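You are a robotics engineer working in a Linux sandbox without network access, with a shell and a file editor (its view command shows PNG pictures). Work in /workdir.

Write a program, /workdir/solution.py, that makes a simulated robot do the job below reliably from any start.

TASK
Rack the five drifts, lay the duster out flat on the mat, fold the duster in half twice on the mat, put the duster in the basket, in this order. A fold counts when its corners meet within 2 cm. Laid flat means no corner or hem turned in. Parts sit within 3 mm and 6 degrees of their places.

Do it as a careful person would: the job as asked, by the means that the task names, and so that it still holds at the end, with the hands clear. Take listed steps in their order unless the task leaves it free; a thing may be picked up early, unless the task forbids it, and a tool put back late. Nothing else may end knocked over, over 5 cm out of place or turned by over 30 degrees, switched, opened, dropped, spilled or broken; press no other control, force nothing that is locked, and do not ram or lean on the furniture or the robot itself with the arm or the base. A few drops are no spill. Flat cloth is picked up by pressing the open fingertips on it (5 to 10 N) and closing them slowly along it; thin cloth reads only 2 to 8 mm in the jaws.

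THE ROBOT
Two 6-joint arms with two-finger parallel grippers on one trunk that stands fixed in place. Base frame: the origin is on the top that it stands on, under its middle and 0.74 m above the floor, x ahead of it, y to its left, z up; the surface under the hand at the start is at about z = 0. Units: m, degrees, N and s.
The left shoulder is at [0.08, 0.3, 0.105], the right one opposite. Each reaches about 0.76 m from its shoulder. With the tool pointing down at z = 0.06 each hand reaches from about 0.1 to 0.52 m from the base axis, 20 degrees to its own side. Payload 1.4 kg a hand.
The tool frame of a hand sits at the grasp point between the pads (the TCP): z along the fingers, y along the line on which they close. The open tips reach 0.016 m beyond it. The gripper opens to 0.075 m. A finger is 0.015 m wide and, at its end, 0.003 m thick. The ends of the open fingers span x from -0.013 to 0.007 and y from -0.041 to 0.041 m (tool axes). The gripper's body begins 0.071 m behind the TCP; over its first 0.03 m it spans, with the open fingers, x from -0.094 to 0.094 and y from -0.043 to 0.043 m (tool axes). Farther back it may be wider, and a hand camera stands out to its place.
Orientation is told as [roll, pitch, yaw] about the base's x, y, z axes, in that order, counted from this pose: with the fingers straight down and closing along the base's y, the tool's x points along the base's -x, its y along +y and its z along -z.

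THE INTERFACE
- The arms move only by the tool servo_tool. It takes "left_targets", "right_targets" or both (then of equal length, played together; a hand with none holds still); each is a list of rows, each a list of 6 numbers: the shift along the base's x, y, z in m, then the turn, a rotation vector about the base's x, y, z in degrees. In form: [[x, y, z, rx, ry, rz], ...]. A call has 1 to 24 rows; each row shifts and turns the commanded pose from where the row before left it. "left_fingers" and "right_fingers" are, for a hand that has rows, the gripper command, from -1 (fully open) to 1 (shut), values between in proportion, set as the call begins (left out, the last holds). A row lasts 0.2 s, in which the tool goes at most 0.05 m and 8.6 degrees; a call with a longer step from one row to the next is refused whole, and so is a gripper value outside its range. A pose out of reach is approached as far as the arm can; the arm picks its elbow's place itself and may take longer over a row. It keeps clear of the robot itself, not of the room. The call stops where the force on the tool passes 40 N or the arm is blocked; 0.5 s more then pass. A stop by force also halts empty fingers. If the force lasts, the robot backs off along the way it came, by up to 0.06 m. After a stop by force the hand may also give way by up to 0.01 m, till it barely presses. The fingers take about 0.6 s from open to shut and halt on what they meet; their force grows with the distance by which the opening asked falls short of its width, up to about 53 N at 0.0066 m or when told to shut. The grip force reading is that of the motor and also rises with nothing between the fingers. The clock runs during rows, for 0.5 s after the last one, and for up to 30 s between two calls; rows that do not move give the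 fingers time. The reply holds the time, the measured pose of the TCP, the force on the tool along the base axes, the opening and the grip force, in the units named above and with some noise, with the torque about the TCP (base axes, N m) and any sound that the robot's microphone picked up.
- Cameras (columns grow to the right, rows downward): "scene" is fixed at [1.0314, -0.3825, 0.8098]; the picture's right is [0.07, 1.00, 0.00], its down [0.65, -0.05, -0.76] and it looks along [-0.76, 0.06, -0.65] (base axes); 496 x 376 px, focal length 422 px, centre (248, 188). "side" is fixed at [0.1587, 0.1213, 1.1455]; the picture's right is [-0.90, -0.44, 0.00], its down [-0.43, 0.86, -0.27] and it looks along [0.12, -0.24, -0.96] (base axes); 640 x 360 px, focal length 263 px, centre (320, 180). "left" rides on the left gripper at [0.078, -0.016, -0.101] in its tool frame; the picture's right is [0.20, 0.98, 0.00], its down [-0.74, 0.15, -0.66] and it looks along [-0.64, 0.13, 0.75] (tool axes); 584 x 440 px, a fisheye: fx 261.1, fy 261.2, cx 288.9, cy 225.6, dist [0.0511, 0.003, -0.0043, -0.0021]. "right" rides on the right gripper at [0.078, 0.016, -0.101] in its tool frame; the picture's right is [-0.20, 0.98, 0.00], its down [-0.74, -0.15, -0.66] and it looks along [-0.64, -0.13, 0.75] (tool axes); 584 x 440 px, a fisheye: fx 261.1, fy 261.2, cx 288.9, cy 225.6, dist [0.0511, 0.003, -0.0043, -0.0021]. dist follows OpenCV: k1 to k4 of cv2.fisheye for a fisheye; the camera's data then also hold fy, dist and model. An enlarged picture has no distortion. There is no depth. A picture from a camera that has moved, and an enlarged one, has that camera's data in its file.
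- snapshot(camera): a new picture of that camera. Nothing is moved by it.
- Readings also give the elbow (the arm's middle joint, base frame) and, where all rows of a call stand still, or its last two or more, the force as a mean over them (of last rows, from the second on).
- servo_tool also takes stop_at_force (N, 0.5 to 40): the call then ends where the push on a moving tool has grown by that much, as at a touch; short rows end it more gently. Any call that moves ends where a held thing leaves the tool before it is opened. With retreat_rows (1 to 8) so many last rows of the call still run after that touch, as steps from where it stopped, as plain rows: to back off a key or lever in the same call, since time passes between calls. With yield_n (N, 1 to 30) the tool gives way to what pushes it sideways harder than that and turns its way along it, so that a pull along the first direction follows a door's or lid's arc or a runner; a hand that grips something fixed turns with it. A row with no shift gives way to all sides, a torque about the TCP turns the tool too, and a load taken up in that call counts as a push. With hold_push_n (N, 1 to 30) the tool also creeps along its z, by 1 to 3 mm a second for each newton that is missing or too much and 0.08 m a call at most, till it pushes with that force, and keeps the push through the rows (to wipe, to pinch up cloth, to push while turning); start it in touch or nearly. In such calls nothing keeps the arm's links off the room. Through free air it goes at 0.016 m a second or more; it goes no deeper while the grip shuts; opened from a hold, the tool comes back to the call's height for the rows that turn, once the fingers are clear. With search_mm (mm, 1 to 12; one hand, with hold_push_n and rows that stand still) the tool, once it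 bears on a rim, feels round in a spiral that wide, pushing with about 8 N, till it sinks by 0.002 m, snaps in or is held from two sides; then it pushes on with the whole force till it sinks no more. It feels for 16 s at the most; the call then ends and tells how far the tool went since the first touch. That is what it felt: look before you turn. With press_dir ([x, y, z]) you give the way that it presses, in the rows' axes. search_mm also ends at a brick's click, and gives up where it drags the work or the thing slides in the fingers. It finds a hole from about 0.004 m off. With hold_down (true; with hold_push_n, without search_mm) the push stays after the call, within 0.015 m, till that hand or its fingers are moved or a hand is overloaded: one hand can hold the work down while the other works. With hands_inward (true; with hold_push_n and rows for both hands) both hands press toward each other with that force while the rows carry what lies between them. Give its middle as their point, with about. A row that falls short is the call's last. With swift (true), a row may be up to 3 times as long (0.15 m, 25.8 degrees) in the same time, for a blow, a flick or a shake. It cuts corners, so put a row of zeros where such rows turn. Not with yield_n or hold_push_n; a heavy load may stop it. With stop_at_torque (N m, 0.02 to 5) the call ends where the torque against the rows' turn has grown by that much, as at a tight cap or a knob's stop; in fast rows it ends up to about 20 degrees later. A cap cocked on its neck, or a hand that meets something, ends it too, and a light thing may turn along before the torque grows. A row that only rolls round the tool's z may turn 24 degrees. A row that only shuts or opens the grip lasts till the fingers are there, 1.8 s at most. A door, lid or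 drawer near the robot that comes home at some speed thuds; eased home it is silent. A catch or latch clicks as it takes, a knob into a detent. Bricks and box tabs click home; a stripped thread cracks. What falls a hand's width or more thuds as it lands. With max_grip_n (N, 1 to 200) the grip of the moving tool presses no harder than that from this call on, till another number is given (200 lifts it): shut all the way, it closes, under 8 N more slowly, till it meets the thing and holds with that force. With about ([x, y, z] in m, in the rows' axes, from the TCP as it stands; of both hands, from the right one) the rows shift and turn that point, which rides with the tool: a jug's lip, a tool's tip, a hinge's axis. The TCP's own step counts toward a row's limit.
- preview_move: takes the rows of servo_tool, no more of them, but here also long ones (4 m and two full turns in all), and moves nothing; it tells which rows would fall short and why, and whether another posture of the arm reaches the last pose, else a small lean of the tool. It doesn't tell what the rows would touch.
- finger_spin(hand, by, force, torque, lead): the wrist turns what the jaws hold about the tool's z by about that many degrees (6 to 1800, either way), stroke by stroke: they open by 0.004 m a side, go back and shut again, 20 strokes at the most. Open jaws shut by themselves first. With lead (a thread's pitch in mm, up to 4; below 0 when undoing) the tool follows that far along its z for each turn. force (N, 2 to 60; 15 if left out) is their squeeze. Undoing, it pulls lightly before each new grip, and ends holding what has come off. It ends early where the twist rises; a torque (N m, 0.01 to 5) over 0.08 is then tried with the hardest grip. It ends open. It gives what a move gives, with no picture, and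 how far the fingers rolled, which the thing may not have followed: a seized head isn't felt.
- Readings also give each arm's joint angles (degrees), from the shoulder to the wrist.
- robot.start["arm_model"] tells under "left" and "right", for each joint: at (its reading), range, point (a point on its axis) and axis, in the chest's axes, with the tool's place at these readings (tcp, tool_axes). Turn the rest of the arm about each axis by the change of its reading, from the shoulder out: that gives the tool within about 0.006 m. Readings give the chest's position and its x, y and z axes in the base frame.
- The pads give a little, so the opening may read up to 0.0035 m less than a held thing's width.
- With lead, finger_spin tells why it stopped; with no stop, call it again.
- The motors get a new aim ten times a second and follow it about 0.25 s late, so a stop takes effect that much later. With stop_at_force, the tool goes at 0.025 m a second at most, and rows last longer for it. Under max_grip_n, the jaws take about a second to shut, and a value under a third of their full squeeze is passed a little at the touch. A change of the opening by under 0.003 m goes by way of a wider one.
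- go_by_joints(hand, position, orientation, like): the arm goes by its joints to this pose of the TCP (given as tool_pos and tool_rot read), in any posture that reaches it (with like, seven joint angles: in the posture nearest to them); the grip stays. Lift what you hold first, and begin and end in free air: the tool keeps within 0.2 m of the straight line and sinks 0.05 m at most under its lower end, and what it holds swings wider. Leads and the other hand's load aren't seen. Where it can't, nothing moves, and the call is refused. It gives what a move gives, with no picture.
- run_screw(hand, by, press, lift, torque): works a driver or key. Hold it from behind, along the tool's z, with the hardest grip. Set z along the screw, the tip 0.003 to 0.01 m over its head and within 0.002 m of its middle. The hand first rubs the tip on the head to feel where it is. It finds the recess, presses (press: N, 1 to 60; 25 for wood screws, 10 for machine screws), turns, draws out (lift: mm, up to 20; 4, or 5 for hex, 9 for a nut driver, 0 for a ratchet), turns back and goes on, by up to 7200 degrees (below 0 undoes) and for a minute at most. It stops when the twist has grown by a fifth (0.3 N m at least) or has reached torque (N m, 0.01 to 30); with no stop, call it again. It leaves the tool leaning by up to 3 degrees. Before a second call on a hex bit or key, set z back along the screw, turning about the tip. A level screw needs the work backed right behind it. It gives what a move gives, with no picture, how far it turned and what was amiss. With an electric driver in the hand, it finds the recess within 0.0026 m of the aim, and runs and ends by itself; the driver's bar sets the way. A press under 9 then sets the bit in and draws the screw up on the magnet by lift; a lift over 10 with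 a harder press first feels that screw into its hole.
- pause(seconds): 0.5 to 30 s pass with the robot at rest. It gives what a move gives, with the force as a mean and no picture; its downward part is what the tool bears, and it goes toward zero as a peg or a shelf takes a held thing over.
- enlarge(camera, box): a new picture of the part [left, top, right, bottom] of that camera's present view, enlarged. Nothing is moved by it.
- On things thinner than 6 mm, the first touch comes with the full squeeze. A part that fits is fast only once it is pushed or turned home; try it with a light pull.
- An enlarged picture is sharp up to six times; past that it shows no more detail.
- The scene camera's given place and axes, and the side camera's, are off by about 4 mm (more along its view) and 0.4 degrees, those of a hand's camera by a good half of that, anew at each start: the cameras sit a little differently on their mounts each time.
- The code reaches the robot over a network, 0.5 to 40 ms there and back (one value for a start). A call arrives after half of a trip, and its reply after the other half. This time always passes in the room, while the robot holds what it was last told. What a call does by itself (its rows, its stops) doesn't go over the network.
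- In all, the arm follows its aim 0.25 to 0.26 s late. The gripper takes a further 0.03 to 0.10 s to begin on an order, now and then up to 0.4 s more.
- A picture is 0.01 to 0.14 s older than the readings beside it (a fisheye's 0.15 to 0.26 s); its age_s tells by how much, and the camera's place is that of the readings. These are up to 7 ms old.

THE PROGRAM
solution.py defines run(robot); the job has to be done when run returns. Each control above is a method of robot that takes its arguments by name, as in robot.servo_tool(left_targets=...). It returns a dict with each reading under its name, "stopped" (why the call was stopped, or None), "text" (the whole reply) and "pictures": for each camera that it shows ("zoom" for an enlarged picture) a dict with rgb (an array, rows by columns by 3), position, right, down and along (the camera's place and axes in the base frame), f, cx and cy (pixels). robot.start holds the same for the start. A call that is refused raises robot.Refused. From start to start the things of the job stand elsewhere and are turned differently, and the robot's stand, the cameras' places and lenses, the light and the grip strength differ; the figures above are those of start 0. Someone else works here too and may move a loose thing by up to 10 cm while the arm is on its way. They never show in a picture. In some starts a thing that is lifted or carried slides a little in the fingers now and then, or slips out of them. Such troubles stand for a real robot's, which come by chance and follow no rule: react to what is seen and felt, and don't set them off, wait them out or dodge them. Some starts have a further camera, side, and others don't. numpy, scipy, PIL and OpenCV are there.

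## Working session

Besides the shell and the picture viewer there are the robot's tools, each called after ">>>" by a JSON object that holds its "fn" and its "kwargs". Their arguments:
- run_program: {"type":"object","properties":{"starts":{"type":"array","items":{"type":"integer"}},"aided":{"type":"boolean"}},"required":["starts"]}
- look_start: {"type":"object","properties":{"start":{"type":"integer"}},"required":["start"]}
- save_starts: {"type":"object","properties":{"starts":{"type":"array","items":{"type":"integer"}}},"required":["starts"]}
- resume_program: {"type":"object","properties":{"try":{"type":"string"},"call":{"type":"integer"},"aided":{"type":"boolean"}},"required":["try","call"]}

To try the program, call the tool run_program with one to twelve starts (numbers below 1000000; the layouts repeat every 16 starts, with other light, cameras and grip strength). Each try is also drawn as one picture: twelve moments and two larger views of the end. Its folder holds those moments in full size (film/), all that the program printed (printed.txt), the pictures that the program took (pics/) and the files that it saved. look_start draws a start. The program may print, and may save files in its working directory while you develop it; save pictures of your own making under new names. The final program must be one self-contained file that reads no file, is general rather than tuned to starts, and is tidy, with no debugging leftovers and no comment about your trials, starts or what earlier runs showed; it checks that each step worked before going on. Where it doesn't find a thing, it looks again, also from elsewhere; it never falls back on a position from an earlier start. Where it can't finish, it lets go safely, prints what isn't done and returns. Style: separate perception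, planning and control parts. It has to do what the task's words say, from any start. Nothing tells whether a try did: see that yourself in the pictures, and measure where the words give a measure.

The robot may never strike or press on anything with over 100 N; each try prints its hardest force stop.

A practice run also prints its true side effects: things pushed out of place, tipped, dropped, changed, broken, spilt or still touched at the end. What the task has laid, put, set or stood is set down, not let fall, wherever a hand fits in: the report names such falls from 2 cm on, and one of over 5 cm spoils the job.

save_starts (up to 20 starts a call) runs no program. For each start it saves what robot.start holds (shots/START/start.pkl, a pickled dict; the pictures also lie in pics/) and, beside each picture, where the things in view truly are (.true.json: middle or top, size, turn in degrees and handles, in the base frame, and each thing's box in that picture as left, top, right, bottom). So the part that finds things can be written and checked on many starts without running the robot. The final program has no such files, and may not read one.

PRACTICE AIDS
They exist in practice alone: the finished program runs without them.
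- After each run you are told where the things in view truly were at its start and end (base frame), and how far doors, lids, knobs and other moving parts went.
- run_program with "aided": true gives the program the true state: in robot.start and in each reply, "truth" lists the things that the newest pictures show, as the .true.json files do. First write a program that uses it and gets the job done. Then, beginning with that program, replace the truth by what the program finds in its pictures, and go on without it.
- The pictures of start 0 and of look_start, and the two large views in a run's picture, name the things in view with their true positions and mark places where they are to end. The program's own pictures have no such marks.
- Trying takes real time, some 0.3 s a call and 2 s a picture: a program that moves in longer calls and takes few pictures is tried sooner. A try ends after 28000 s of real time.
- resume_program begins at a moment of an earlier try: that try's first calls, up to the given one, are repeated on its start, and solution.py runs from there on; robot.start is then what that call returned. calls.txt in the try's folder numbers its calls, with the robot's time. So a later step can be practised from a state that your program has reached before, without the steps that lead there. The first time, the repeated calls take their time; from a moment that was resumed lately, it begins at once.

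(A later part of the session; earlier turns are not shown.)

```bash
cd /workdir; cat src/00* src/10_geometry.py src/20_views.py src/30_mat.py
```

```text
"""Racks five bearing drifts, lays a duster flat, folds it twice and puts it in a basket.

The parts of this file, in order: geometry, perception, planning, control and the job itself.
Lengths are in metres and angles in degrees; places are in the robot's base frame.
"""
import copy
import itertools
from dataclasses import dataclass
from typing import NamedTuple

import cv2
import numpy as np
from scipy import ndimage
from scipy.optimize import least_squares
from scipy.spatial.transform import Rotation

# ======================================================================================
# Geometry
# ======================================================================================

LEFT, RIGHT = HANDS = ("left", "right")
OTHER = {LEFT: RIGHT, RIGHT: LEFT}
UP = np.array([0.0, 0.0, 1.0])
FINGERS_DOWN = np.diag([-1.0, 1.0, -1.0])

FOOT = {LEFT: np.array([0.06, 0.3]), RIGHT: np.array([0.06, -0.3])}
MIRROR = {LEFT: -1.0, RIGHT: 1.0}
SHOULDER_OUT, SHOULDER_UP = 0.02, 0.105
UPPER_ARM, FOREARM, WRIST_LINK = 0.264, 0.2523, 0.074
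FOREARM_CRANK = np.radians(13.77)
WRIST_IN_TOOL = np.array([-0.044, 0.0, -0.1663])
JOINT_LOW = np.array([-148.0, -88.0, 30.0, -88.0, 2.0, -118.0])
JOINT_HIGH = np.array([173.0, 118.0, 175.0, 88.0, 178.0, 118.0])
JAW_SPAN = 0.075
TIP = np.array([-0.002, 0.0, 0.016])


def unit(v):
    v = np.asarray(v, float)
    return v / np.maximum(np.linalg.norm(v, axis=-1, keepdims=True), 1e-12)


def length(v):
    return np.linalg.norm(v, axis=-1)


def dot(a, b):
    return np.sum(a * b, axis=-1)


def column(values):
    return np.asarray(values, float)[..., None]


def at_height(xy, z):
    """The point or points xy, put at height z."""
    xy = np.asarray(xy, float)
    return np.stack(np.broadcast_arrays(xy[..., 0], xy[..., 1], z), axis=-1)


def bearing(v):
    return np.degrees(np.arctan2(np.asarray(v)[..., 1], np.asarray(v)[..., 0]))


def heading(angle):
    return np.stack([np.cos(np.radians(angle)), np.sin(np.radians(angle))], axis=-1)


def across(v):
    """The level vector or vectors v, turned a quarter turn to the left."""
    return np.stack([-v[..., 1], v[..., 0]], axis=-1)


def wrap(angle, period=360.0):
    return (angle + period / 2) % period - period / 2


def turn(rotvec):
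    """The rotation matrix for a rotation vector, or for each of many."""
    rotvec = np.asarray(rotvec, float)
    return Rotation.from_rotvec(rotvec.reshape(-1, 3), degrees=True).as_matrix().reshape(rotvec.shape + (3,))


def turn_between(start, end):
    return Rotation.from_matrix(end @ np.swapaxes(start, -1, -2)).as_rotvec(degrees=True)


def leaning(lean, towards):
    """The turn that swings downward fingers by `lean` towards the bearing `towards`."""
    return turn(column(lean) * at_height(-across(heading(towards)), 0.0))


def attitude(yaw, lean=0.0):
    """Tool axes with a level closing line, the fingers leaning towards the bearing `yaw`."""
    return leaning(lean, yaw) @ turn(column(yaw) * UP) @ FINGERS_DOWN


def arm_bearing(hand, point):
    return bearing(np.asarray(point)[..., :2] - FOOT[hand])


class Pose(NamedTuple):
    """A tool's place and its axes as columns; both may be stacks of many."""
    position: np.ndarray
    axes: np.ndarray

    @classmethod
    def placing(cls, local, point, axes):
        """The pose with these axes that puts the point `local` of the tool at `point`."""
        return cls(point - axes @ local, axes)

    @classmethod
    def stacked(cls, poses):
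        return cls(*map(np.array, zip(*poses)))

    def item(self, index):
        return Pose(self.position[index], self.axes[index])

    def at(self, local):
        return self.position + self.axes @ local

    def to_local(self, points):
        return (points - self.position) @ self.axes

    def moved(self, shift):
        return Pose(self.position + shift, self.axes)

    def changed(self, step):
        """The pose after a step: a shift, then a rotation vector."""
        return Pose(self.position + step[..., :3], turn(step[..., 3:]) @ self.axes)

    def step_to(self, other):
        return np.concatenate([other.position - self.position, turn_between(self.axes, other.axes)], axis=-1)


@dataclass
class Frame:
    """A place and a turn on the table."""
    centre: np.ndarray
    yaw: float

    def to_base(self, local):
        local = np.asarray(local, float)
        axis = heading(self.yaw)
        return self.centre + local[..., :1] * axis + local[..., 1:2] * across(axis)

    def to_local(self, points):
        axis = heading(self.yaw)
        return (np.asarray(points)[..., :2] - self.centre) @ np.stack([axis, across(axis)], axis=1)

    def corners(self, size):
        """The corners of a rectangle of this size, anticlockwise."""
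        return self.to_base(np.array([[-1, -1], [1, -1], [1, 1], [-1, 1]]) * np.asarray(size) / 2)


def joint_angles(hand, pose):
    """The six joint angles for a tool pose; the elbow is straight where the arm is too short."""
    wrist, fingers = pose.at(WRIST_IN_TOOL), pose.axes[..., 2]
    out = at_height(unit(wrist[..., :2] - FOOT[hand]), 0.0)
    pitch = np.arctan2(dot(fingers, out), fingers[..., 2]) % (2 * np.pi)
    side = np.arcsin(np.clip(dot(fingers[..., :2], across(out)), -1, 1))
    r = length(wrist[..., :2] - FOOT[hand]) - SHOULDER_OUT - WRIST_LINK * np.sin(pitch)
    h = wrist[..., 2] - SHOULDER_UP - WRIST_LINK * np.cos(pitch)
    bend = np.arccos(np.clip((r * r + h * h - UPPER_ARM ** 2 - FOREARM ** 2) / (2 * UPPER_ARM * FOREARM), -1, 1))
    shoulder = np.arctan2(r, h) - np.arctan2(FOREARM * np.sin(bend), UPPER_ARM + FOREARM * np.cos(bend))
    elbow = bend + FOREARM_CRANK
    unrolled = column(np.cos(pitch)) * out - column(np.sin(pitch)) * UP
    roll = np.arctan2(-dot(unrolled, pose.axes[..., 1]), dot(unrolled, pose.axes[..., 0]))
    sign = MIRROR[hand]
    angles = (sign * np.radians(bearing(out)), shoulder, elbow, pitch - shoulder - elbow,
              np.pi / 2 - sign * side, sign * roll)
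    return np.degrees(np.stack(angles, axis=-1))


def arm_shape(hand, angles):
    """For six joint angles: the shoulder, the elbow and two points of the wrist, and the tool's pose."""
    sign = MIRROR[hand]
    out = at_height(heading(sign * np.asarray(angles)[..., 0]), 0.0)
    _, shoulder, elbow, nod, side, roll = column(np.moveaxis(np.radians(angles), -1, 0))
    pitch, side = shoulder + elbow + nod, sign * (np.pi / 2 - side)
    points = [at_height(FOOT[hand], SHOULDER_UP) + SHOULDER_OUT * out]
    for link, slope in ((UPPER_ARM, shoulder), (FOREARM, shoulder + elbow - FOREARM_CRANK), (WRIST_LINK, pitch)):
        points.append(points[-1] + link * (np.sin(slope) * out + np.cos(slope) * UP))
    z = np.cos(side) * unit(points[3] - points[2]) + np.sin(side) * at_height(across(out), 0.0)
    unrolled = np.cos(pitch) * out - np.sin(pitch) * UP
    x = np.cos(roll) * unrolled + np.sin(sign * roll) * np.cross(z, unrolled)
    return points, Pose.placing(WRIST_IN_TOOL, points[3], np.stack([x, np.cross(z, x), z], axis=-1))


def tool_pose(hand, angles):
    return arm_shape(hand, angles)[1]


def jacobian(hand, angles):
    """The tool's step for a degree of each joint, as columns."""
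    return 100 * tool_pose(hand, angles).step_to(tool_pose(hand, angles + 0.01 * np.eye(6))).T


def joint_room(hand, pose):
    """How far the joint nearest to its end is from it; below zero for a pose out of reach."""
    angles = joint_angles(hand, pose)
    return np.minimum(angles - JOINT_LOW, JOINT_HIGH - angles).min(axis=-1)


HAND_BALLS = np.array([[0.09, 0.0, -0.116, 0.042], [0.03, 0.0, -0.145, 0.02], [-0.044, 0.0, -0.14, 0.04],
                       *([x, y, -0.085, 0.032] for x in (-0.074, -0.02) for y in (-0.03, 0.03)),
                       [-0.03, 0.0, -0.035, 0.03], [0.0, 0.0, 0.0, 0.02]])
ARM_RADIUS = 0.037
TRUNK_BALLS = np.array([[0.0, 0.0, 0.02, 0.055], *([0.0, 0.0, z, 0.035] for z in np.arange(0.08, 0.6, 0.05))])


def balls_of(hand, pose):
    """Balls (x, y, z, radius) that cover the foot with the upper arm, the forearm with the wrist, and the hand."""
    points = arm_shape(hand, joint_angles(hand, pose))[0]
    points = [np.broadcast_to(at_height(FOOT[hand], 0.02), points[0].shape)] + points
    links = [np.linspace(a, b, count, axis=-2) for a, b, count in zip(points, points[1:], (3, 8, 6, 2))]
    upper, lower = (np.insert(np.concatenate(links[i:i + 2], axis=-2), 3, ARM_RADIUS, axis=-1) for i in (0, 2))
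    gripper = np.stack([np.insert(pose.at(ball[:3]), 3, ball[3], axis=-1) for ball in HAND_BALLS], axis=-2)
    return upper, lower, gripper


def gap_between(balls, others):
    a, b = balls[..., :, None, :], others[..., None, :, :]
    return (length(a[..., :3] - b[..., :3]) - a[..., 3] - b[..., 3]).min(axis=(-1, -2))


def gap_to_body(hand, pose):
    """The room between a hand and its own upper arm, or between the arm and the trunk."""
    upper, lower, gripper = balls_of(hand, pose)
    return np.minimum(gap_between(upper, gripper), gap_between(np.concatenate([lower, gripper], axis=-2), TRUNK_BALLS))


def gap_between_arms(poses):
    return gap_between(*(np.concatenate(balls_of(hand, poses[hand]), axis=-2) for hand in HANDS))

# ======================================================================================
# Perception: pictures
# ======================================================================================


def box_points(xs, ys, zs):
    return np.array(list(itertools.product(xs, ys, zs)), float)


def hand_parts(opening):
    """Corner points of the gripper's convex parts, in tool axes."""
    finger = np.vstack([box_points((-0.008, 0.004), (0.0, 0.003), (0.017,)),
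                        box_points((-0.085, 0.012), (0.0, 0.025), (-0.064,))]) + [0, opening / 2, 0]
    return [finger, finger * [1, -1, 1],
            box_points((-0.094, 0.002), (-0.066, 0.066), (-0.066, -0.1)),
            box_points((-0.078, -0.01), (-0.034, 0.034), (-0.1, -0.2))]


@dataclass
class Chart:
    """A grid of square cells on the table: rows grow with x, columns with y."""
    low: np.ndarray
    high: np.ndarray
    cell: float

    def places(self):
        xs, ys = (np.arange(self.low[i], self.high[i], self.cell) for i in (0, 1))
        return np.stack(np.meshgrid(xs, ys, indexing="ij"), axis=-1)

    def place(self, pixels):
        return self.low + np.asarray(pixels, float)[..., ::-1] * self.cell

    def pixel(self, places):
        return ((np.asarray(places)[..., :2] - self.low) / self.cell)[..., ::-1]


def read_at(image, pixels):
    """The values of an image at pixels [..., (column, row)]; zero outside it."""
    shape = pixels.shape[:-1]
    grid = np.ascontiguousarray(pixels, np.float32).reshape(shape[0] if shape else 1, -1, 2)
    return cv2.remap(image.astype(np.float32), grid, None, cv2.INTER_LINEAR).reshape(shape + image.shape[2:])


class View:
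    """A picture with its camera's geometry."""

    def __init__(self, picture):
        self.rgb = np.asarray(picture["rgb"], np.float32)
        self.position = np.array(picture["position"], float)
        axes = np.stack([picture["right"], picture["down"], picture["along"]], axis=1)
        self.axes = Rotation.from_matrix(axes).as_matrix()
        self.focal = np.array([picture["f"], picture.get("fy", picture["f"])])
        self.centre = np.array([picture["cx"], picture["cy"]]) - 0.5
        self.fisheye = picture.get("model") == "fisheye"
        self.clear = np.ones(self.rgb.shape[:2], np.uint8)
        self.off_axis = np.linspace(0.0, 1.5, 1501)
        if self.fisheye:
            self.radii = self.off_axis * np.polyval([*picture["dist"][::-1], 1.0], self.off_axis ** 2)
            rows, columns = np.indices(self.clear.shape)
            self.clear[np.hypot(columns - self.centre[0], rows - self.centre[1]) > 1.1 * self.focal[0]] = 0
        else:
            self.radii = np.tan(self.off_axis)

    def project(self, points):
        local = (np.asarray(points) - self.position) @ self.axes
        radius = np.interp(np.arctan2(length(local[..., :2]), local[..., 2]), self.off_axis, self.radii)
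        return self.centre + self.focal * unit(local[..., :2]) * np.asarray(radius)[..., None]

    def rays(self, pixels):
        flat = (np.asarray(pixels, float) - self.centre) / self.focal
        angle = np.asarray(np.interp(length(flat), self.radii, self.off_axis))[..., None]
        return np.concatenate([unit(flat) * np.sin(angle), np.cos(angle)], axis=-1) @ self.axes.T

    def on_level(self, pixels, z):
        """Where the rays through these pixels meet the level z."""
        return meet_level(self.position, self.rays(pixels), z)

    def look_up(self, points):
        """The colours at these points, and whether the picture shows them."""
        pixels = self.project(points)
        return read_at(self.rgb, pixels), read_at(self.clear, pixels) > 0.99

    def hide(self, parts, margin=4):
        """Marks what these convex bodies, each given by its corner points, cover in the picture."""
        share = np.linspace(0, 1, 5)[:, None, None, None]
        for corners in parts:
            points = (share * corners[:, None] + (1 - share) * corners[None]).reshape(-1, 3)
            points = points[unit(points - self.position) @ self.axes[:, 2] > 0.1]
            if len(points) > 2:
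                hull = cv2.convexHull(self.project(points).round().astype(np.int32))
                cv2.fillConvexPoly(self.clear, hull, 0)
                cv2.polylines(self.clear, [hull], True, 0, 2 * margin)

    def camera_after(self, step, pivot):
        """The camera's place and axes after a step that turns about `pivot`."""
        rotation = turn(step[3:])
        return pivot + step[:3] + rotation @ (self.position - pivot), rotation @ self.axes


def meet_level(origin, rays, z):
    return origin[:2] + rays[..., :2] * ((z - origin[2]) / np.minimum(rays[..., 2:], -1e-3))


def greenness(rgb):
    return (rgb[..., 1] - rgb[..., 0]) / (rgb[..., 1] + rgb[..., 0] + 8.0)


def yellowness(rgb):
    return (rgb[..., 0] - rgb[..., 2]) / (rgb[..., 0] + rgb[..., 2] + 8.0)


def arm_parts(hand, pose, opening):
    """Corner points of convex bodies that cover an arm with its hand, in the base frame."""
    angles = joint_angles(hand, pose)
    joints = [at_height(FOOT[hand], 0.035)] + arm_shape(hand, angles)[0]
    cube = ARM_RADIUS * box_points((-1, 1), (-1, 1), (-1, 1)) @ turn(MIRROR[hand] * angles[0] * UP).T
    return ([pose.position + corners @ pose.axes.T for corners in hand_parts(opening)]
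            + [np.vstack([a + cube, b + cube]) for a, b in zip(joints, joints[1:])])


def peak_offsets(scores, offsets):
    """For each row of scores, the offset of its peak (between samples) and the peak's height."""
    best = np.clip(scores.argmax(axis=1), 1, scores.shape[1] - 2)
    before, top, after = (scores[np.arange(len(scores)), best + i] for i in (-1, 0, 1))
    between = np.clip(0.5 * (after - before) / np.maximum(2 * top - before - after, 1e-9), -1, 1)
    return offsets[best] + between * (offsets[1] - offsets[0]), top



# ======================================================================================
# Perception: the mat and the rack's plate, to whose edges all pictures are tied
# ======================================================================================

MAT_TOP = 0.003


def is_table(rgb):
    return greenness(rgb) > 0.1


def is_grey(rgb):
    return (np.abs(greenness(rgb)) < 0.07) & (np.abs(yellowness(rgb)) < 0.16)


def is_wood(rgb):
    return (greenness(rgb) < -0.05) & (yellowness(rgb) > 0.18)


@dataclass
class Slab:
    """A flat rectangular thing that is fixed on the table."""
    size: np.ndarray
    top: float
    has_colour: callable
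    frame: Frame = None

    def beyond(self, points):
        """How far these points lie outside; below zero for points on the slab."""
        return (np.abs(self.frame.to_local(points)) - self.size / 2).max(axis=-1)

    def edge_marks(self, view, search):
        """Finds the edge within `search` of where it is expected: pixels, points on it, outward normals."""
        points, normals = rectangle_rim(self.frame, self.size)
        points = at_height(points, np.where(dot(view.position[:2] - points, normals) > 0, 0.0, self.top))
        offsets = np.arange(-search - 0.004, search + 0.004, 0.0005)
        outward = at_height(normals, 0.0)
        rgb, shown = view.look_up(points[:, None] + column(offsets) * outward[:, None])
        fits = np.roll(self.has_colour(rgb) & shown, 8, axis=1) & np.roll(is_table(rgb) & shown, -8, axis=1)
        fits[:, :8] = fits[:, -8:] = False
        rise = ndimage.gaussian_filter1d(rgb[..., 1] - rgb[..., 0], 2.0, axis=1, order=1)
        offset, strength = peak_offsets(np.where(fits, rise, 0.0), offsets)
        good = strength > 0.6
        return view.project(points + column(offset) * outward)[good], points[good], normals[good]


def rectangle_rim(frame, size, count=24):
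    """Points along a rectangle's sides, and the outward normals there."""
    corners = frame.corners(size)
    sides = np.roll(corners, -1, axis=0) - corners
    share = column(np.linspace(0.04, 0.96, count))
    return (corners[:, None] + share * sides[:, None]).reshape(-1, 2), np.repeat(-across(unit(sides)), count, axis=0)


def edge_gaps(origin, rays, points, normals):
    """How far outside the edges through `points` these rays pass."""
    return dot(meet_level(origin, rays, points[:, 2:]) - points[:, :2], normals)


def find_slab(view, slab, chart):
    """Sets the slab's frame to where this picture shows it within the chart. Returns the slab, or None."""
    rgb, shown = view.look_up(at_height(chart.places(), slab.top))
    evidence = (slab.has_colour(rgb) & shown).astype(np.float32) - (is_table(rgb) & shown)
    reach = chart.cell * np.ceil(length(slab.size) / 2 / chart.cell + 7)
    window = Chart(np.full(2, -reach), np.full(2, reach + chart.cell / 2), chart.cell).places()
    candidates = []
    for yaw in range(-90, 90, 5):
        slab.frame = Frame(np.zeros(2), yaw)
        inner, outer = (np.abs(slab.beyond(window) / chart.cell - middle) < 2.4 for middle in (-2.4, 2.4))
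        score = cv2.filter2D(evidence, -1, inner / inner.sum() - outer / outer.sum(), borderType=cv2.BORDER_CONSTANT)
        _, top, _, pixel = cv2.minMaxLoc(score)
        candidates.append((top, Frame(chart.place(pixel), float(yaw))))
    top, slab.frame = max(candidates, key=lambda candidate: candidate[0])
    for search in (5 * chart.cell, 1.6 * chart.cell):
        pixels, points, normals = slab.edge_marks(view, search)
        if top < 0.7 or len(pixels) < 20:
            return None
        gaps = edge_gaps(view.position, view.rays(pixels), points, normals)
        slopes = np.column_stack([normals, dot(across(points[:, :2] - slab.frame.centre), normals), np.ones(len(gaps))])
        fit = least_squares(lambda x: np.append(slopes @ x - gaps, x[3]), np.zeros(4), loss="soft_l1", f_scale=0.002).x
        slab.frame = Frame(slab.frame.centre + fit[:2], slab.frame.yaw + np.degrees(fit[2]))
    return slab


def find_mat(view):
    mat = Slab(np.array([0.42, 0.45]), MAT_TOP, is_grey)
    return find_slab(view, mat, Chart(np.array([-0.15, -0.85]), np.array([0.6, 0.45]), 0.005))


def tie(view, slabs, pivot, guess, spread):
    """Corrects a view's pose by the edges of the slabs.

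    The correction is a step about `pivot`, expected to be `guess` with the covariance `spread`.
    Returns the step found and its covariance.
    """
    as_read = copy.copy(view)
    root = np.linalg.cholesky(spread)
    x, doubt = np.zeros(6), np.eye(6)
    rounds = ((0.045, 5.0), (0.014, 2.0), (0.004, 1.0))
    for search, scale in rounds[0 if np.diag(spread)[3:].max() > 1.0 else 1:]:
        view.position, view.axes = as_read.camera_after(guess + root @ x, pivot)
        pixels, points, normals = map(np.concatenate, zip(*(slab.edge_marks(view, search) for slab in slabs)))
        if len(pixels) < 8:
            x, doubt = np.zeros(6), np.eye(6)
            break
        rays = view.rays(pixels) @ view.axes
        along, outward = (view.project(points + at_height(0.001 * way, 0.0)) - view.project(points)
                          for way in (across(normals), normals))
        weight = 2000 * np.minimum(np.abs(dot(outward, across(unit(along)))), 1.0)

        def misfit(x):
            position, axes = as_read.camera_after(guess + root @ x, pivot)
            gaps = weight * edge_gaps(position, rays @ axes.T, points, normals)
            return np.append(np.sign(gaps) * scale * np.sqrt(np.log1p((gaps / scale) ** 2)), x)

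        fit = least_squares(misfit, x, method="lm", max_nfev=150)
        x, doubt = fit.x, np.linalg.inv(0.25 * fit.jac.T @ fit.jac + 0.75 * np.eye(6))
    view.position, view.axes = as_read.camera_after(guess + root @ x, pivot)
    return guess + root @ x, root @ doubt @ root.T


class ArmError:
    """A Kalman filter for the difference between an arm's readings and its true pose.

    Its values: the play of each joint, the offset of each joint, the sag of three joints,
    the shift of the foot, and the shift and turn of the hand's camera on its mount.
    """
    DOUBT = np.array([0.25, 0.25, 0.25, 0.3, 0.4, 0.3] + [1.0, 1.3, 1.3, 3.0, 3.0, 3.0] + [3.0, 3.0, 1.0]
                     + [0.01] * 3 + [0.002] * 3 + [0.25] * 3)

    def __init__(self, hand):
        self.hand = hand
        self.values = np.zeros(len(self.DOUBT))
        self.spread = np.diag(self.DOUBT ** 2)

    def effects(self, read):
        """The step of the tool's camera for a unit of each value, as columns."""
        angles = joint_angles(self.hand, read)
        joints = jacobian(self.hand, angles)
        points = np.array(arm_shape(self.hand, angles)[0])
        load, shoulder, elbow = length(np.array([(points[3] + read.position) / 2, *points[:2]])[:, :2] - FOOT[self.hand])
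        sag = joints[:, 1:4] * [load - shoulder, load - elbow, np.sin(np.radians(angles[1:4].sum()))]
        return np.hstack([joints, joints, sag, np.eye(6, 3), np.kron(np.eye(2), read.axes)])

    def of_tool(self, read):
        """The step from a tool pose as it is read to the true one."""
        return self.effects(read)[:, :-6] @ self.values[:-6]

    def forget_play(self, travel):
        """Accounts for the joints having moved by `travel`."""
        kept = np.append(np.exp(-travel / 4.0), np.ones(len(self.DOUBT) - 6))
        self.values *= kept
        self.spread = np.outer(kept, kept) * self.spread + np.diag((1 - kept ** 2) * self.DOUBT ** 2)

    def learn(self, view, read, slabs):
        """Corrects a view of the hand's camera, and learns from the correction."""
        effects = self.effects(read)
        guess, spread = effects @ self.values, effects @ self.spread @ effects.T
        step, left_over = tie(view, slabs, read.position, guess, spread)
        gain = self.spread @ effects.T @ np.linalg.inv(spread)
        self.values = self.values + gain @ (step - guess)
        self.spread = self.spread - gain @ (spread - left_over) @ gain.Tcat: 'src/00*': No such file or directory
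```

```bash
cd /workdir; cat src/60_paths.py src/70_control.py exp/c1.py exp/c2.py
```

```text
# ======================================================================================
# Planning: paths
# ======================================================================================

JOINT_SPARE = 7.0
BODY_SPARE, ARM_SPARE = 0.028, 0.038
SWING_POSES = 12


def hardship(hand, poses):
    """Zero for poses that the arm takes with room to spare; grows with what is missing."""
    return (np.maximum(JOINT_SPARE - joint_room(hand, poses), 0.0)
            + 400 * np.maximum(BODY_SPARE - gap_to_body(hand, poses), 0.0))


def crowding(poses):
    """Zero where the two arms, at these poses, have room between them; grows with what is missing."""
    return 400 * np.maximum(ARM_SPARE - gap_between_arms(poses), 0.0)


def holding_pose(hand, tip, axes):
    """The pose that puts the fingertips at `tip`, as near to the given axes as the arm can take it."""
    lean, towards, twist = box_points(range(0, 90, 6), range(0, 360, 30), range(-90, 91, 15)).T
    options = Pose.placing(TIP, tip, leaning(lean, towards + arm_bearing(hand, tip)) @ turn(column(twist) * UP) @ axes)
    return options.item(np.argmin(30 * hardship(hand, options) + lean + 0.7 * np.abs(twist)))


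def within_reach(hand, pose):
    """The pose with the fingers leant away from the shoulder, no more than the arm needs to get there."""
    options = Pose.placing(TIP, pose.at(TIP), leaning(np.arange(100.0), arm_bearing(hand, pose.position)) @ pose.axes)
    return options.item(np.minimum(joint_room(hand, options), JOINT_SPARE - 1).argmax())


def straight(hand, *poses, count=8):
    """Poses along the straight lines from the first pose through the others."""
    return [within_reach(hand, start.changed(share * start.step_to(end)))
            for start, end in zip(poses, poses[1:]) for share in np.arange(1, count + 1) / count]


def steered(paths, resting):
    """The paths with the tools turned about their fingertips, smoothly and no more than is needed for room.

    A hand without a path stays at its pose in `resting`.
    """
    stacks = {hand: Pose.stacked(path) for hand, path in paths.items()}
    count = len(next(iter(paths.values())))

    def turned(x):
        return {hand: Pose.placing(TIP, stack.at(TIP), turn(turns) @ stack.axes)
                for (hand, stack), turns in zip(stacks.items(), x.reshape(count, -1, 3).swapaxes(0, 1))}

    def misfit(x):
        poses, turns = {**resting, **turned(x)}, x.reshape(count, -1)
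        lacks = np.stack([crowding(poses), *(hardship(hand, poses[hand]) for hand in paths)], axis=1)
        return np.hstack([15 * lacks, 0.5 * turns, 2 * np.diff(turns, axis=0, prepend=0)]).ravel()

    x = np.zeros(3 * count * len(paths))
    if misfit(x).max() > 10:
        links = np.kron(np.eye(count) + np.eye(count, k=-1), np.ones((1 + 7 * len(paths), 3 * len(paths))))
        x = least_squares(misfit, x, jac_sparsity=links, x_scale=20.0, ftol=1e-3, max_nfev=25).x
    return {hand: [stack.item(i) for i in range(count)] for hand, stack in turned(x).items()}


def swing(hand, start, end, other):
    """Poses along a curve of the joints from start to end that keeps clear of the body and the other arm.

    `other` is the pose of the other hand. The fingertips stay as high as at the lower end.
    """
    first, last = joint_angles(hand, start), joint_angles(hand, end)
    floor = min(start.at(TIP)[2], end.at(TIP)[2]) - 0.005
    share = column(np.linspace(0, 1, SWING_POSES + 1)[1:-1])
    bows = np.random.default_rng(0).normal(size=(200, 1, 6)) * np.linspace(0, 50, 200)[:, None, None]
    for tried in (bows[:1], bows):
        courses = first + share * (last - first) + 4 * share * (1 - share) * tried
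        poses = tool_pose(hand, np.clip(courses, JOINT_LOW + JOINT_SPARE, JOINT_HIGH - JOINT_SPARE))
        room = np.min([gap_to_body(hand, poses) - BODY_SPARE, poses.at(TIP)[..., 2] - floor,
                       gap_between_arms({hand: poses, OTHER[hand]: other}) - ARM_SPARE], axis=0)
        missing = np.maximum(-room, 0.0).sum(axis=1)
        if missing[0] < 0.005:
            break
    best = np.argmin(3000 * missing + length(tried[:, 0]))
    return [poses.item((best, i)) for i in range(len(share))] + [end]


def swings(starts, goals):
    """Moves, each a path for one hand or both, that take the hands from `starts` to `goals` without meeting."""
    plans = []
    for order in itertools.permutations(goals):
        poses, paths, room = dict(starts), {}, ARM_SPARE
        for hand in order:
            paths[hand] = swing(hand, starts[hand], goals[hand], poses[OTHER[hand]])
            room = min(room, gap_between_arms({**poses, hand: Pose.stacked(paths[hand])}).min())
            poses[hand] = goals[hand]
        if len(paths) == 1 or gap_between_arms({hand: Pose.stacked(paths[hand]) for hand in HANDS}).min() > ARM_SPARE:
            return [paths]
        plans.append((room, [{hand: paths[hand]} for hand in order]))
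    return max(plans, key=lambda plan: plan[0])[1]


def timed(courses, speed):
    """For each hand's course of joint angles, the angles after each row of a move that starts and ends gently."""
    def resampled(course, shares):
        return np.stack([np.interp(shares, np.linspace(0, 1, len(course)), joint) for joint in course.T], axis=1)

    shares = np.linspace(0, 1, 200)
    times = []
    for hand, course in courses.items():
        angles = resampled(course, shares)
        steps = tool_pose(hand, angles[:-1]).step_to(tool_pose(hand, angles[1:]))
        times += [length(steps[:, :3]) / speed, length(steps[:, 3:]) / 40.0, np.abs(np.diff(angles, axis=0)).max(axis=1) / 60.0]
    clock = np.append(0.0, np.cumsum(np.max(times, axis=0) + 1e-6))
    for count in itertools.count(2):
        pace = np.minimum(np.minimum(np.arange(1, count + 1) / 2, np.arange(count, 0, -1) ** 1.5 / 8), 1.0)
        if 0.2 * pace.sum() >= clock[-1]:
            moments = np.interp(np.cumsum(pace) / pace.sum() * clock[-1], clock, shares)
            return {hand: resampled(course, moments) for hand, course in courses.items()}


# ======================================================================================
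# Control
# ======================================================================================

FAST, SLOW, CREEP = 0.2, 0.1, 0.03
TRAVEL_HEIGHT = 0.1
JOINT_LAG = np.array([0.35, 1.15, 1.15, 1.1, 0.8, 0.8])


class Arm:
    """One arm: what it reads, where it truly is, and how far friction keeps each joint behind its command."""

    def __init__(self, hand, reply):
        self.hand = hand
        self.error = ArmError(hand)
        self.lag = JOINT_LAG.copy()
        self.lead = np.zeros(6)
        self.take_readings(reply)

    def take_readings(self, reply):
        axes = Rotation.from_euler("xyz", reply[f"{self.hand}_tool_rot"], degrees=True).as_matrix() @ FINGERS_DOWN
        self.read = Pose(np.array(reply[f"{self.hand}_tool_pos"]), axes)
        self.angles = joint_angles(self.hand, self.read)
        self.opening = reply[f"{self.hand}_grip_width"]

    @property
    def pose(self):
        return self.read.changed(self.error.of_tool(self.read))

    def angles_for(self, pose):
        """What the joints read when the tool truly is at this pose."""
        read = pose
        for _ in range(3):
            read = pose.changed(-self.error.of_tool(read))
        return np.clip(joint_angles(self.hand, read), JOINT_LOW + [2, 2, -8, 2, 2, 2], JOINT_HIGH - 3)

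    def commands_for(self, course):
        """The joint commands, from the present one on, that lead the joints along a course in spite of friction."""
        lead, commands = self.lead, [self.angles + self.lead]
        for angles, change in zip(course, np.diff(course, axis=0, prepend=[self.angles])):
            lead = np.clip(lead + 60 * change * np.abs(change), -self.lag, self.lag)
            commands.append(angles + lead)
        return np.array(commands)

    def note_move(self, reply, commands, free):
        """Takes in the reply to these commands; a move through free air shows how great the lags are."""
        before, lead_before = self.angles, self.lead
        self.take_readings(reply)
        self.error.forget_play(np.abs(self.angles - before))
        lead = np.zeros(6) if reply["stopped"] else commands[-1] - self.angles
        if free:
            turned_back = (lead * lead_before < -0.2 * self.lag ** 2) & ((self.angles - before) * lead > 0.1 * self.lag)
            self.lag = np.clip(self.lag + 0.4 * turned_back * (np.abs(lead) - self.lag), 0.6 * JOINT_LAG, 1.4 * JOINT_LAG)
        self.lead = np.clip(lead, -self.lag, self.lag)


class Rig:
    """The robot, moved in true poses and giving pictures that are tied to the table."""

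    def __init__(self, robot):
        self.robot = robot
        self.arms = {hand: Arm(hand, robot.start) for hand in HANDS}
        self.fixed = {name: View(picture) for name, picture in robot.start["pictures"].items() if name not in HANDS}
        self.slabs = []

    def pose(self, hand):
        return self.arms[hand].pose

    def poses(self):
        return {hand: self.pose(hand) for hand in HANDS}

    def opening(self, hand):
        return self.arms[hand].opening

    def servo(self, rows, opening, **options):
        for hand in rows:
            options[f"{hand}_targets"] = np.asarray(rows[hand], float).tolist()
            if opening is not None:
                options[f"{hand}_fingers"] = float(np.clip(1 - 2 * opening / JAW_SPAN, -1, 1))
        return self.robot.servo_tool(**options)

    def move(self, paths, speed=FAST, opening=None, free=True, **options):
        """Takes each hand through its poses. Returns whether the move ran to its end."""
        courses = {hand: np.array([self.arms[hand].angles, *map(self.arms[hand].angles_for, path)])
                   for hand, path in paths.items()}
        commands = {hand: self.arms[hand].commands_for(course) for hand, course in timed(courses, speed).items()}
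        commands = in_short_rows(commands)
        for first in range(0, len(next(iter(commands.values()))) - 1, 24):
            part = {hand: angles[first:first + 25] for hand, angles in commands.items()}
            reply = self.servo({hand: rows_along(hand, angles) for hand, angles in part.items()}, opening, **options)
            for hand, angles in part.items():
                self.arms[hand].note_move(reply, angles, free)
            if reply["stopped"] or any(np.abs(part[hand][-1] - self.arms[hand].angles).max() > 8 for hand in part):
                return False
        return True

    def line(self, *stations, speed=SLOW, **options):
        """Takes the hands straight from station to station, each a pose for every hand that moves."""
        now = self.poses()
        paths = {hand: straight(hand, now[hand], *(station[hand] for station in stations), count=2 + 6 // len(stations))
                 for hand in stations[0]}
        return self.move(steered(paths, now), speed, **options)

    def travel(self, goals, opening=None):
        """Takes the hands to their goals, over all that lies on the table."""
        def raised(poses):
            return {hand: within_reach(hand, pose.moved(max(TRAVEL_HEIGHT - pose.at(TIP)[2], 0.0) * UP))
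                    for hand, pose in poses.items()}

        now = self.poses()
        above_now, above_goals = raised({hand: now[hand] for hand in goals}), raised(goals)
        return all(self.move({hand: straight(hand, now[hand], above_now[hand], count=3) + path
                              + straight(hand, above_goals[hand], goals[hand], count=3)
                              for hand, path in paths.items()}, opening=opening)
                   for paths in swings({**now, **above_now}, above_goals))

    def settle(self, goals, within=0.002, tries=3):
        """Corrects what is left between the hands, in free air, and their goals."""
        for _ in range(tries):
            off = {hand: [goal] for hand, goal in goals.items() if length(goal.at(TIP) - self.pose(hand).at(TIP)) > within}
            if not off:
                break
            self.move(off, CREEP)

    def hold(self, hands, rows=1, opening=None, **options):
        """Keeps the hands' commands as they are for some rows, as for the fingers to move."""
        reply = self.servo({hand: np.zeros((rows, 6)) for hand in hands}, opening, **options)
        for hand in hands:
            self.arms[hand].take_readings(reply)

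    def view(self, camera, picture):
        view = View(picture)
        for hand, arm in self.arms.items():
            view.hide(arm_parts(hand, arm.read if hand == camera else arm.pose, arm.opening))
        if self.slabs and camera in HANDS:
            self.arms[camera].error.learn(view, self.arms[camera].read, self.slabs)
        elif self.slabs:
            tie(view, self.slabs, view.position, np.zeros(6), np.diag(np.repeat([0.006, 0.5], 3) ** 2))
        return view

    def look(self, hand):
        return self.view(hand, self.robot.snapshot(camera=hand)["pictures"][hand])

    def look_closer(self, camera, point, radius):
        """An enlarged view from a fixed camera of what lies within `radius` of a point."""
        whole = self.fixed[camera]
        size = np.array(whole.clear.shape[::-1])
        pixels = whole.project(point + radius * box_points((-1, 1), (-1, 1), (0,)))
        half = min((np.ptp(pixels, axis=0) / size).max(), 1.0) * size / 2
        middle = np.clip((pixels.min(axis=0) + pixels.max(axis=0)) / 2, half, size - half)
        box = np.append(middle - half, middle + half).round().astype(int).tolist()
        return self.view(camera, self.robot.enlarge(camera=camera, box=box)["pictures"]["zoom"])


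def rows_along(hand, angles):
    return tool_pose(hand, angles[:-1]).step_to(tool_pose(hand, angles[1:]))


def in_short_rows(commands):
    """Each hand's joint commands, with more put in wherever a row would be too long for the robot."""
    rows = np.array([rows_along(hand, angles) for hand, angles in commands.items()])
    pieces = 1 + np.maximum(length(rows[..., :3]) / 0.049, length(rows[..., 3:]) / 8.4).max(axis=0).astype(int)
    return {hand: np.vstack([angles[:1], *(np.linspace(a, b, n + 1)[1:] for a, b, n in zip(angles, angles[1:], pieces))])
            for hand, angles in commands.items()}
LOOK={RIGHT:[-47,-40,112,79,74,105],LEFT:[43,0,70,65,57,58]}
def is_duster(rgb): return (yellowness(rgb)>0.3)&(greenness(rgb)<0.02)
def mat_chart(mat,cell=0.002): return Chart(mat.frame.centre-[0.24,0.25],mat.frame.centre+[0.3,0.3],cell)
def outline(views,chart,zs=(0.005,)):
    m=False
    for z in zs:
        yes=no=0
        for v in views:
            rgb,sh=v.look_up(at_height(chart.places(),z)); d=is_duster(rgb); yes=yes+(d&sh); no=no+(~d&sh)
        m=m|((yes>(0 if z==zs[0] else 1))&(no==0))
    m=ndimage.binary_fill_holes(m); lab,n=ndimage.label(m)
    return lab==1+np.argmax(np.bincount(lab[m])[1:])
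def park(rig,hands=HANDS):
    dy=rig.slabs[0].frame.centre[1]+0.3 if rig.slabs else 0.05
    g={h:tool_pose(h,LOOK[h]).moved(np.array([0,dy+0.02,0])*(h==LEFT)) for h in hands}
    g={h:p for h,p in g.items() if length(p.position-rig.pose(h).position)>0.03}
    if g: rig.travel(g,opening=JAW_SPAN)
def survey(rig,hands=HANDS):
    park(rig,hands); mat=rig.slabs[0]
    return [rig.look_closer('scene',at_height(mat.frame.centre+[0.03,0],0),0.22)]+[rig.look(h) for h in hands]
def setup(robot):
    rig=Rig(robot); park(rig)
    mat=find_mat(rig.look_closer('scene',np.array([0.22,-0.25,0]),0.33)); rig.slabs.append(mat); log('mat',mat.frame)
    return rig
def pinch_pose(h,spot,line,other,yaw_near=None):
    yaw,lean=box_points(arm_bearing(h,spot)+np.arange(-125,126,5.),np.arange(-30,41,5.),[0]).T[:2]
    low=Pose.placing(TIP,at_height(spot,0.005+0.006*np.abs(np.sin(np.radians(lean)))),attitude(yaw,lean))
    hard=hardship(h,low)+hardship(h,low.moved(0.03*UP))+crowding({h:low,OTHER[h]:other})
    cost=30*hard+np.abs(wrap(yaw+90-line,180))+0.7*np.abs(lean)+0.1*np.abs(wrap(yaw-(arm_bearing(h,spot) if yaw_near is None else yaw_near)))
    i=cost.argmin()
    return low.item(i) if hard[i]<4 else None
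def tilt(rig,h): return round(float(np.degrees(rig.pose(h).axes[2,1])),1)
def fingers(ws): return {h+'_fingers':float(1-2*w/JAW_SPAN) for h,w in ws.items()}
def pinch(rig,poses,ws,how=0,lift=0.03):
    rig.travel({h:within_reach(h,p.moved(0.045*UP)) for h,p in poses.items()},opening=0.05)
    for h in poses: rig.look(h)
    rig.line({h:p.moved(0.015*UP) for h,p in poses.items()},free=False,**fingers(ws))
    rig.line({h:p.moved((-0.004 if how==0 else -0.009)*UP) for h,p in poses.items()},speed=CREEP,free=False)
    if how==0: rig.hold(poses,5,hold_push_n=8,press_dir=[0,0,-1])
    info={}
    for h in poses:
        t0=tilt(rig,h); rig.look(h); info[h]=[rig.pose(h),f'how {how} tilt {t0} {tilt(rig,h)} off {(1000*poses[h].to_local(rig.pose(h).position)).round()} Fz {SPY.last[h+"_wrist_force"][2]}']
    if how==0: rig.hold(poses,5,opening=0,hold_push_n=8,press_dir=[0,0,-1],max_grip_n=200)
    else: rig.hold(poses,7,opening=0,max_grip_n=45)
    for h in poses: info[h]=info[h][1]+f' shift {1000*info[h][0].to_local(rig.pose(h).position)[1]:.0f} tilt {tilt(rig,h)}'
    rig.line({h:rig.pose(h).moved(lift*UP) for h in poses},free=False)
    return {h:rig.opening(h)>0.0004 and SPY.last[h+'_grasp_force']>3 for h in poses},info
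def yaw_of(pose): return bearing(pose.axes[:,1])-90
def lean_of(pose): return round(float(np.degrees(np.arccos(min(1,-pose.axes[2,2])))))
def hold_at(h,xy,z,yaw,lean=0,to=0): return holding_pose(h,at_height(xy,z),leaning(lean,to)@attitude(yaw))
def swing_to(rig,goals,speed=0.15):
    return rig.move({h:swing(h,rig.pose(h),g,goals.get(OTHER[h],rig.pose(OTHER[h]))) for h,g in goals.items()},speed,free=False)
def release(rig,outs,style=1):
    """outs: hand -> outward unit"""
    P={h:rig.pose(h) for h in outs}
    at=lambda o,z:{h:P[h].moved(at_height(outs[h]*o,z-P[h].at(TIP)[2])) for h in outs}
    if style==2:
        rig.line(at(0,0.003),speed=CREEP,free=False); rig.hold(outs,2,opening=0.045); rig.line(at(0,0.06),speed=0.06,free=False)
    elif style==1:
        rig.hold(outs,2,opening=0.012); rig.line(at(0.025,0.012),at(0.03,0.06),speed=0.05,free=False)
    else:
        rig.hold(outs,2,opening=0.025); rig.line(at(0.01,0.06),speed=0.06,free=False)
def shake(rig,hands,v,n=3):
    rows=np.zeros((2*n+4,6)); rows[:2*n+1,:3]=np.outer([0.5]+[-1,1]*(n-1)+[-1,0.5],v)
    r=rig.servo({h:rows for h in hands},None,swift=True)
    for h in hands: rig.arms[h].take_readings(r); rig.arms[h].lead*=0
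class X:
    def __init__(s,robot):
        s.rig=setup(robot); s.mat=s.rig.slabs[0]; s.chart=mat_chart(s.mat); s.P=s.chart.places(); s.my=s.mat.frame.centre[1]
        s.rng=np.random.default_rng(time.time_ns()%100000)
        s.F=np.array([s.mat.frame.centre[0]+0.06,max(-0.295,s.my-0.08)])
    def state(s,name='',hands=HANDS):
        s.views=survey(s.rig,hands); keep('state',s.views,mat=s.mat.frame.__dict__,name=name); s.C=cloth_truth(name); s.m=outline(s.views,s.chart,(0.005,0.012,0.02)); s.open=SPY.truth['duster']['lies_open']; return s.C
    def inward(s,c,r=0.04):
        d=(length(s.P-c[:2])<r)&s.m
        return unit((s.P[d] if d.any() else s.P[s.m]).mean(0)-c[:2])
    def cover(s,c): return s.m[length(s.P-c[:2])<0.035].mean()
    def near(s,xy): return int(length(s.C[:,:2]-xy).argmin())
    def pic(s,name,p,r): keep('pic',[s.rig.look_closer('scene',np.array(p,float),r)],name=name); return cloth_truth(name)
    def grab(s,todo,tag,yaw_near={},how=None):
        """todo: hand -> (spot, closing bearing, opening)"""
        rig=s.rig; poses={}; how=s.rng.integers(2) if how is None else how
        for h,(spot,line,w) in todo.items():
            poses[h]=pinch_pose(h,spot,line,poses.get(OTHER[h],rig.pose(OTHER[h])),yaw_near.get(h))
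            if poses[h] is None: log('unreachable',h,spot); return {}
        ok,info=pinch(rig,poses,{h:t[2] for h,t in todo.items()},how)
        keep('pinch',[rig.look_closer('scene',p.at(TIP)+0.02*UP,0.05) for p in poses.values()],name=tag); C=np.array(SPY.truth['duster']['own_corners'])
        for h in todo: log('PINCH',tag,h,'dline',round(float(wrap(bearing(poses[h].axes[:,1])-todo[h][1],180))),'lean',lean_of(poses[h]),info[h],'W',rig.opening(h),SPY.last[h+'_grasp_force'],'corner',round(1000*length(C-rig.pose(h).at(TIP)).min()))
        return {h:poses[h] for h in todo if ok[h]}
    def kite(s,least=3):
        rig=s.rig; laid=False; T=np.array([0.28,s.my+0.2]); E=np.array([0.35,s.my-0.2])
        far=lambda: s.P[s.m][length(s.P[s.m]-E).argmax()]
        for it in range(9):
            C=s.state()
            c=far() if laid else C[np.argmin([s.cover(c)+(length(c[:2]-FOOT[RIGHT])<0.15) for c in C]),:2]
            U=s.inward(c); got=s.grab({RIGHT:(c+0.02*U,bearing(U)+90,0.03)},'trail' if laid else 'first')
            if not got: continue
            rel=wrap(yaw_of(got[RIGHT])-bearing(U)); flip,sh=s.rng.integers(2),s.rng.integers(2)
            yaw=np.clip(wrap(100-180*flip+rel+35),-100,100)-35
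            hang=hold_at(RIGHT,T,0.45,np.clip(yaw,-70,120))
            laid=swing_to(rig,{RIGHT:hold_at(RIGHT,(T+E)/2,0.3,(yaw+wrap(yaw_of(rig.pose(RIGHT))))/2)},FAST) and swing_to(rig,{RIGHT:hang},FAST)
            drop=lambda C:np.sort(length(C-rig.pose(RIGHT).at(TIP)))
            log('HANG',drop(s.pic('hang',at_height(T,0.24),0.15)))
            if sh: shake(rig,[RIGHT],[0.05,-0.06,0.05]); log('SHAKEN',drop(s.pic('shaken',at_height(T,0.24),0.15)))
            laid=rig.line({RIGHT:hold_at(RIGHT,E,0.012,yaw)},speed=0.15,free=False)
            C=s.state('kite',[LEFT]); c=far(); log('KITE flip',flip,'shake',sh,'len',round(length(c-E),3),'miss',round(length(C[:,:2]-c).min(),3),'z',C[s.near(c),2],'cover',round(s.cover(c),2),'open',s.open)
            if laid and it>=least-1 and length(c-E)>0.36 and s.cover(c)<0.36:
                for k in range(2):
                    c=far(); U=s.inward(c)
                    if s.grab({LEFT:(c+0.022*U,bearing(U)+90,0.03)},'diag'): return True
                    s.state('kite',[LEFT])
            release(rig,{RIGHT:unit(E-T)},0)
    def triangle(s):
        rig=s.rig; a=heading(135.); n=heading(45.); turn_=135-bearing(rig.pose(LEFT).position-rig.pose(RIGHT).position)
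        yaws={h:yaw_of(rig.pose(h))+turn_ for h in HANDS}; F=s.F+[-0.02,0.02]
        at=lambda off,z,span:{h:hold_at(h,F+off*n-MIRROR[h]*a*span/2,z,yaws[h]) for h in HANDS}
        rig.line({h:within_reach(h,rig.pose(h).moved(0.2*UP)) for h in HANDS},at(0.19,0.25,0.395),speed=0.15,free=False); s.pic('diag',at_height(F+0.2*n,0.15),0.17)
        rig.line(at(0,0.012,0.39),free=False); release(rig,{LEFT:a},0)
        for k in range(3):
            C=s.state('triangle',[LEFT]); c=s.P[s.m][(s.P[s.m]@n).argmax()]
            if s.grab({LEFT:(c-0.024*n,45,0.028)},'apex'): return True
    def lay(s,span=0.275):
        rig=s.rig; yaws={h:yaw_of(rig.pose(h)) for h in HANDS}; mid={h:y-wrap(y+90,180) for h,y in yaws.items()}; style=s.rng.integers(3); ln=[0,30][s.rng.integers(2)]*(style<2)
        at=lambda x,z,t,l=0:{h:hold_at(h,[x,s.F[1]-MIRROR[h]*span/2],z,mid[h]+t*(mid[h]-yaws[h]),l,30*MIRROR[h]) for h in HANDS}
        rig.line(at(0.36,0.2,-0.5),at(0.4,0.33,0),at(0.47,0.32,0),speed=0.15,free=False); s.pic('hung',[0.45,s.F[1],0.17],0.16)
        rig.line(at(0.45,0.25,0),at(s.F[0]-0.09,0.05,0.5,ln),at(s.F[0]-0.135,0.014,0.7,ln),free=False)
        pics=[rig.look_closer('scene',rig.pose(h).at(TIP),0.06) for h in HANDS]
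        for h in HANDS: log('HELD',h,'yaw',round(float(wrap(yaw_of(rig.pose(h))))),'lean',lean_of(rig.pose(h)),'tilt',tilt(rig,h))
        tips={h:rig.pose(h).at(TIP) for h in HANDS}
        release(rig,{h:heading(180+45*MIRROR[h]) for h in HANDS},style); C=s.state('laid')
        keep('rel',pics+[rig.look_closer('scene',tips[h],0.06) for h in HANDS],name=f'st{style} l{ln} {s.modes}')
        log('LAID style',style,'lean',ln,'modes',s.modes,'open',s.open,*[(1000*(C[s.near(tips[h][:2])]-tips[h]*[1,1,0])).round() for h in HANDS])
    modes=None
    def far_corners(s):
        rig=s.rig; C=s.C; c=C[:,:2].mean(0); idx={h:s.near(c+[0.15,-0.15*MIRROR[h]]) for h in HANDS}; left=list(HANDS); s.modes={}
        for k in range(3):
            todo={}
            for h in left:
                p=s.C[idx[h],:2]; e1=unit(C[idx[OTHER[h]],:2]-C[idx[h],:2]); e2=across(e1)*MIRROR[h]; m=s.modes[h[0]]=int(s.rng.integers(5 if h==RIGHT else 4))
                a,b,u,w=[(.009,.009,e1+e2,.036),(.0155,.0155,e1+e2,.028),(.012,.012,e2,.036),(.012,.02,e2,.028),(.017,.017,e1-e2,.028)][m]
                todo[h]=(p+a*e1+b*e2,bearing(u),w)
            got=s.grab(todo,f'far {[s.modes[h[0]] for h in left]}',{RIGHT:-100,LEFT:-60}); left=[h for h in left if h not in got]
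            if not left: return True
            s.C=np.array(SPY.truth['duster']['own_corners'])
        rig.line({h:rig.pose(h).moved(-0.015*UP) for h in HANDS},free=False); release(rig,{h:heading(0.) for h in HANDS},0); s.state()
```

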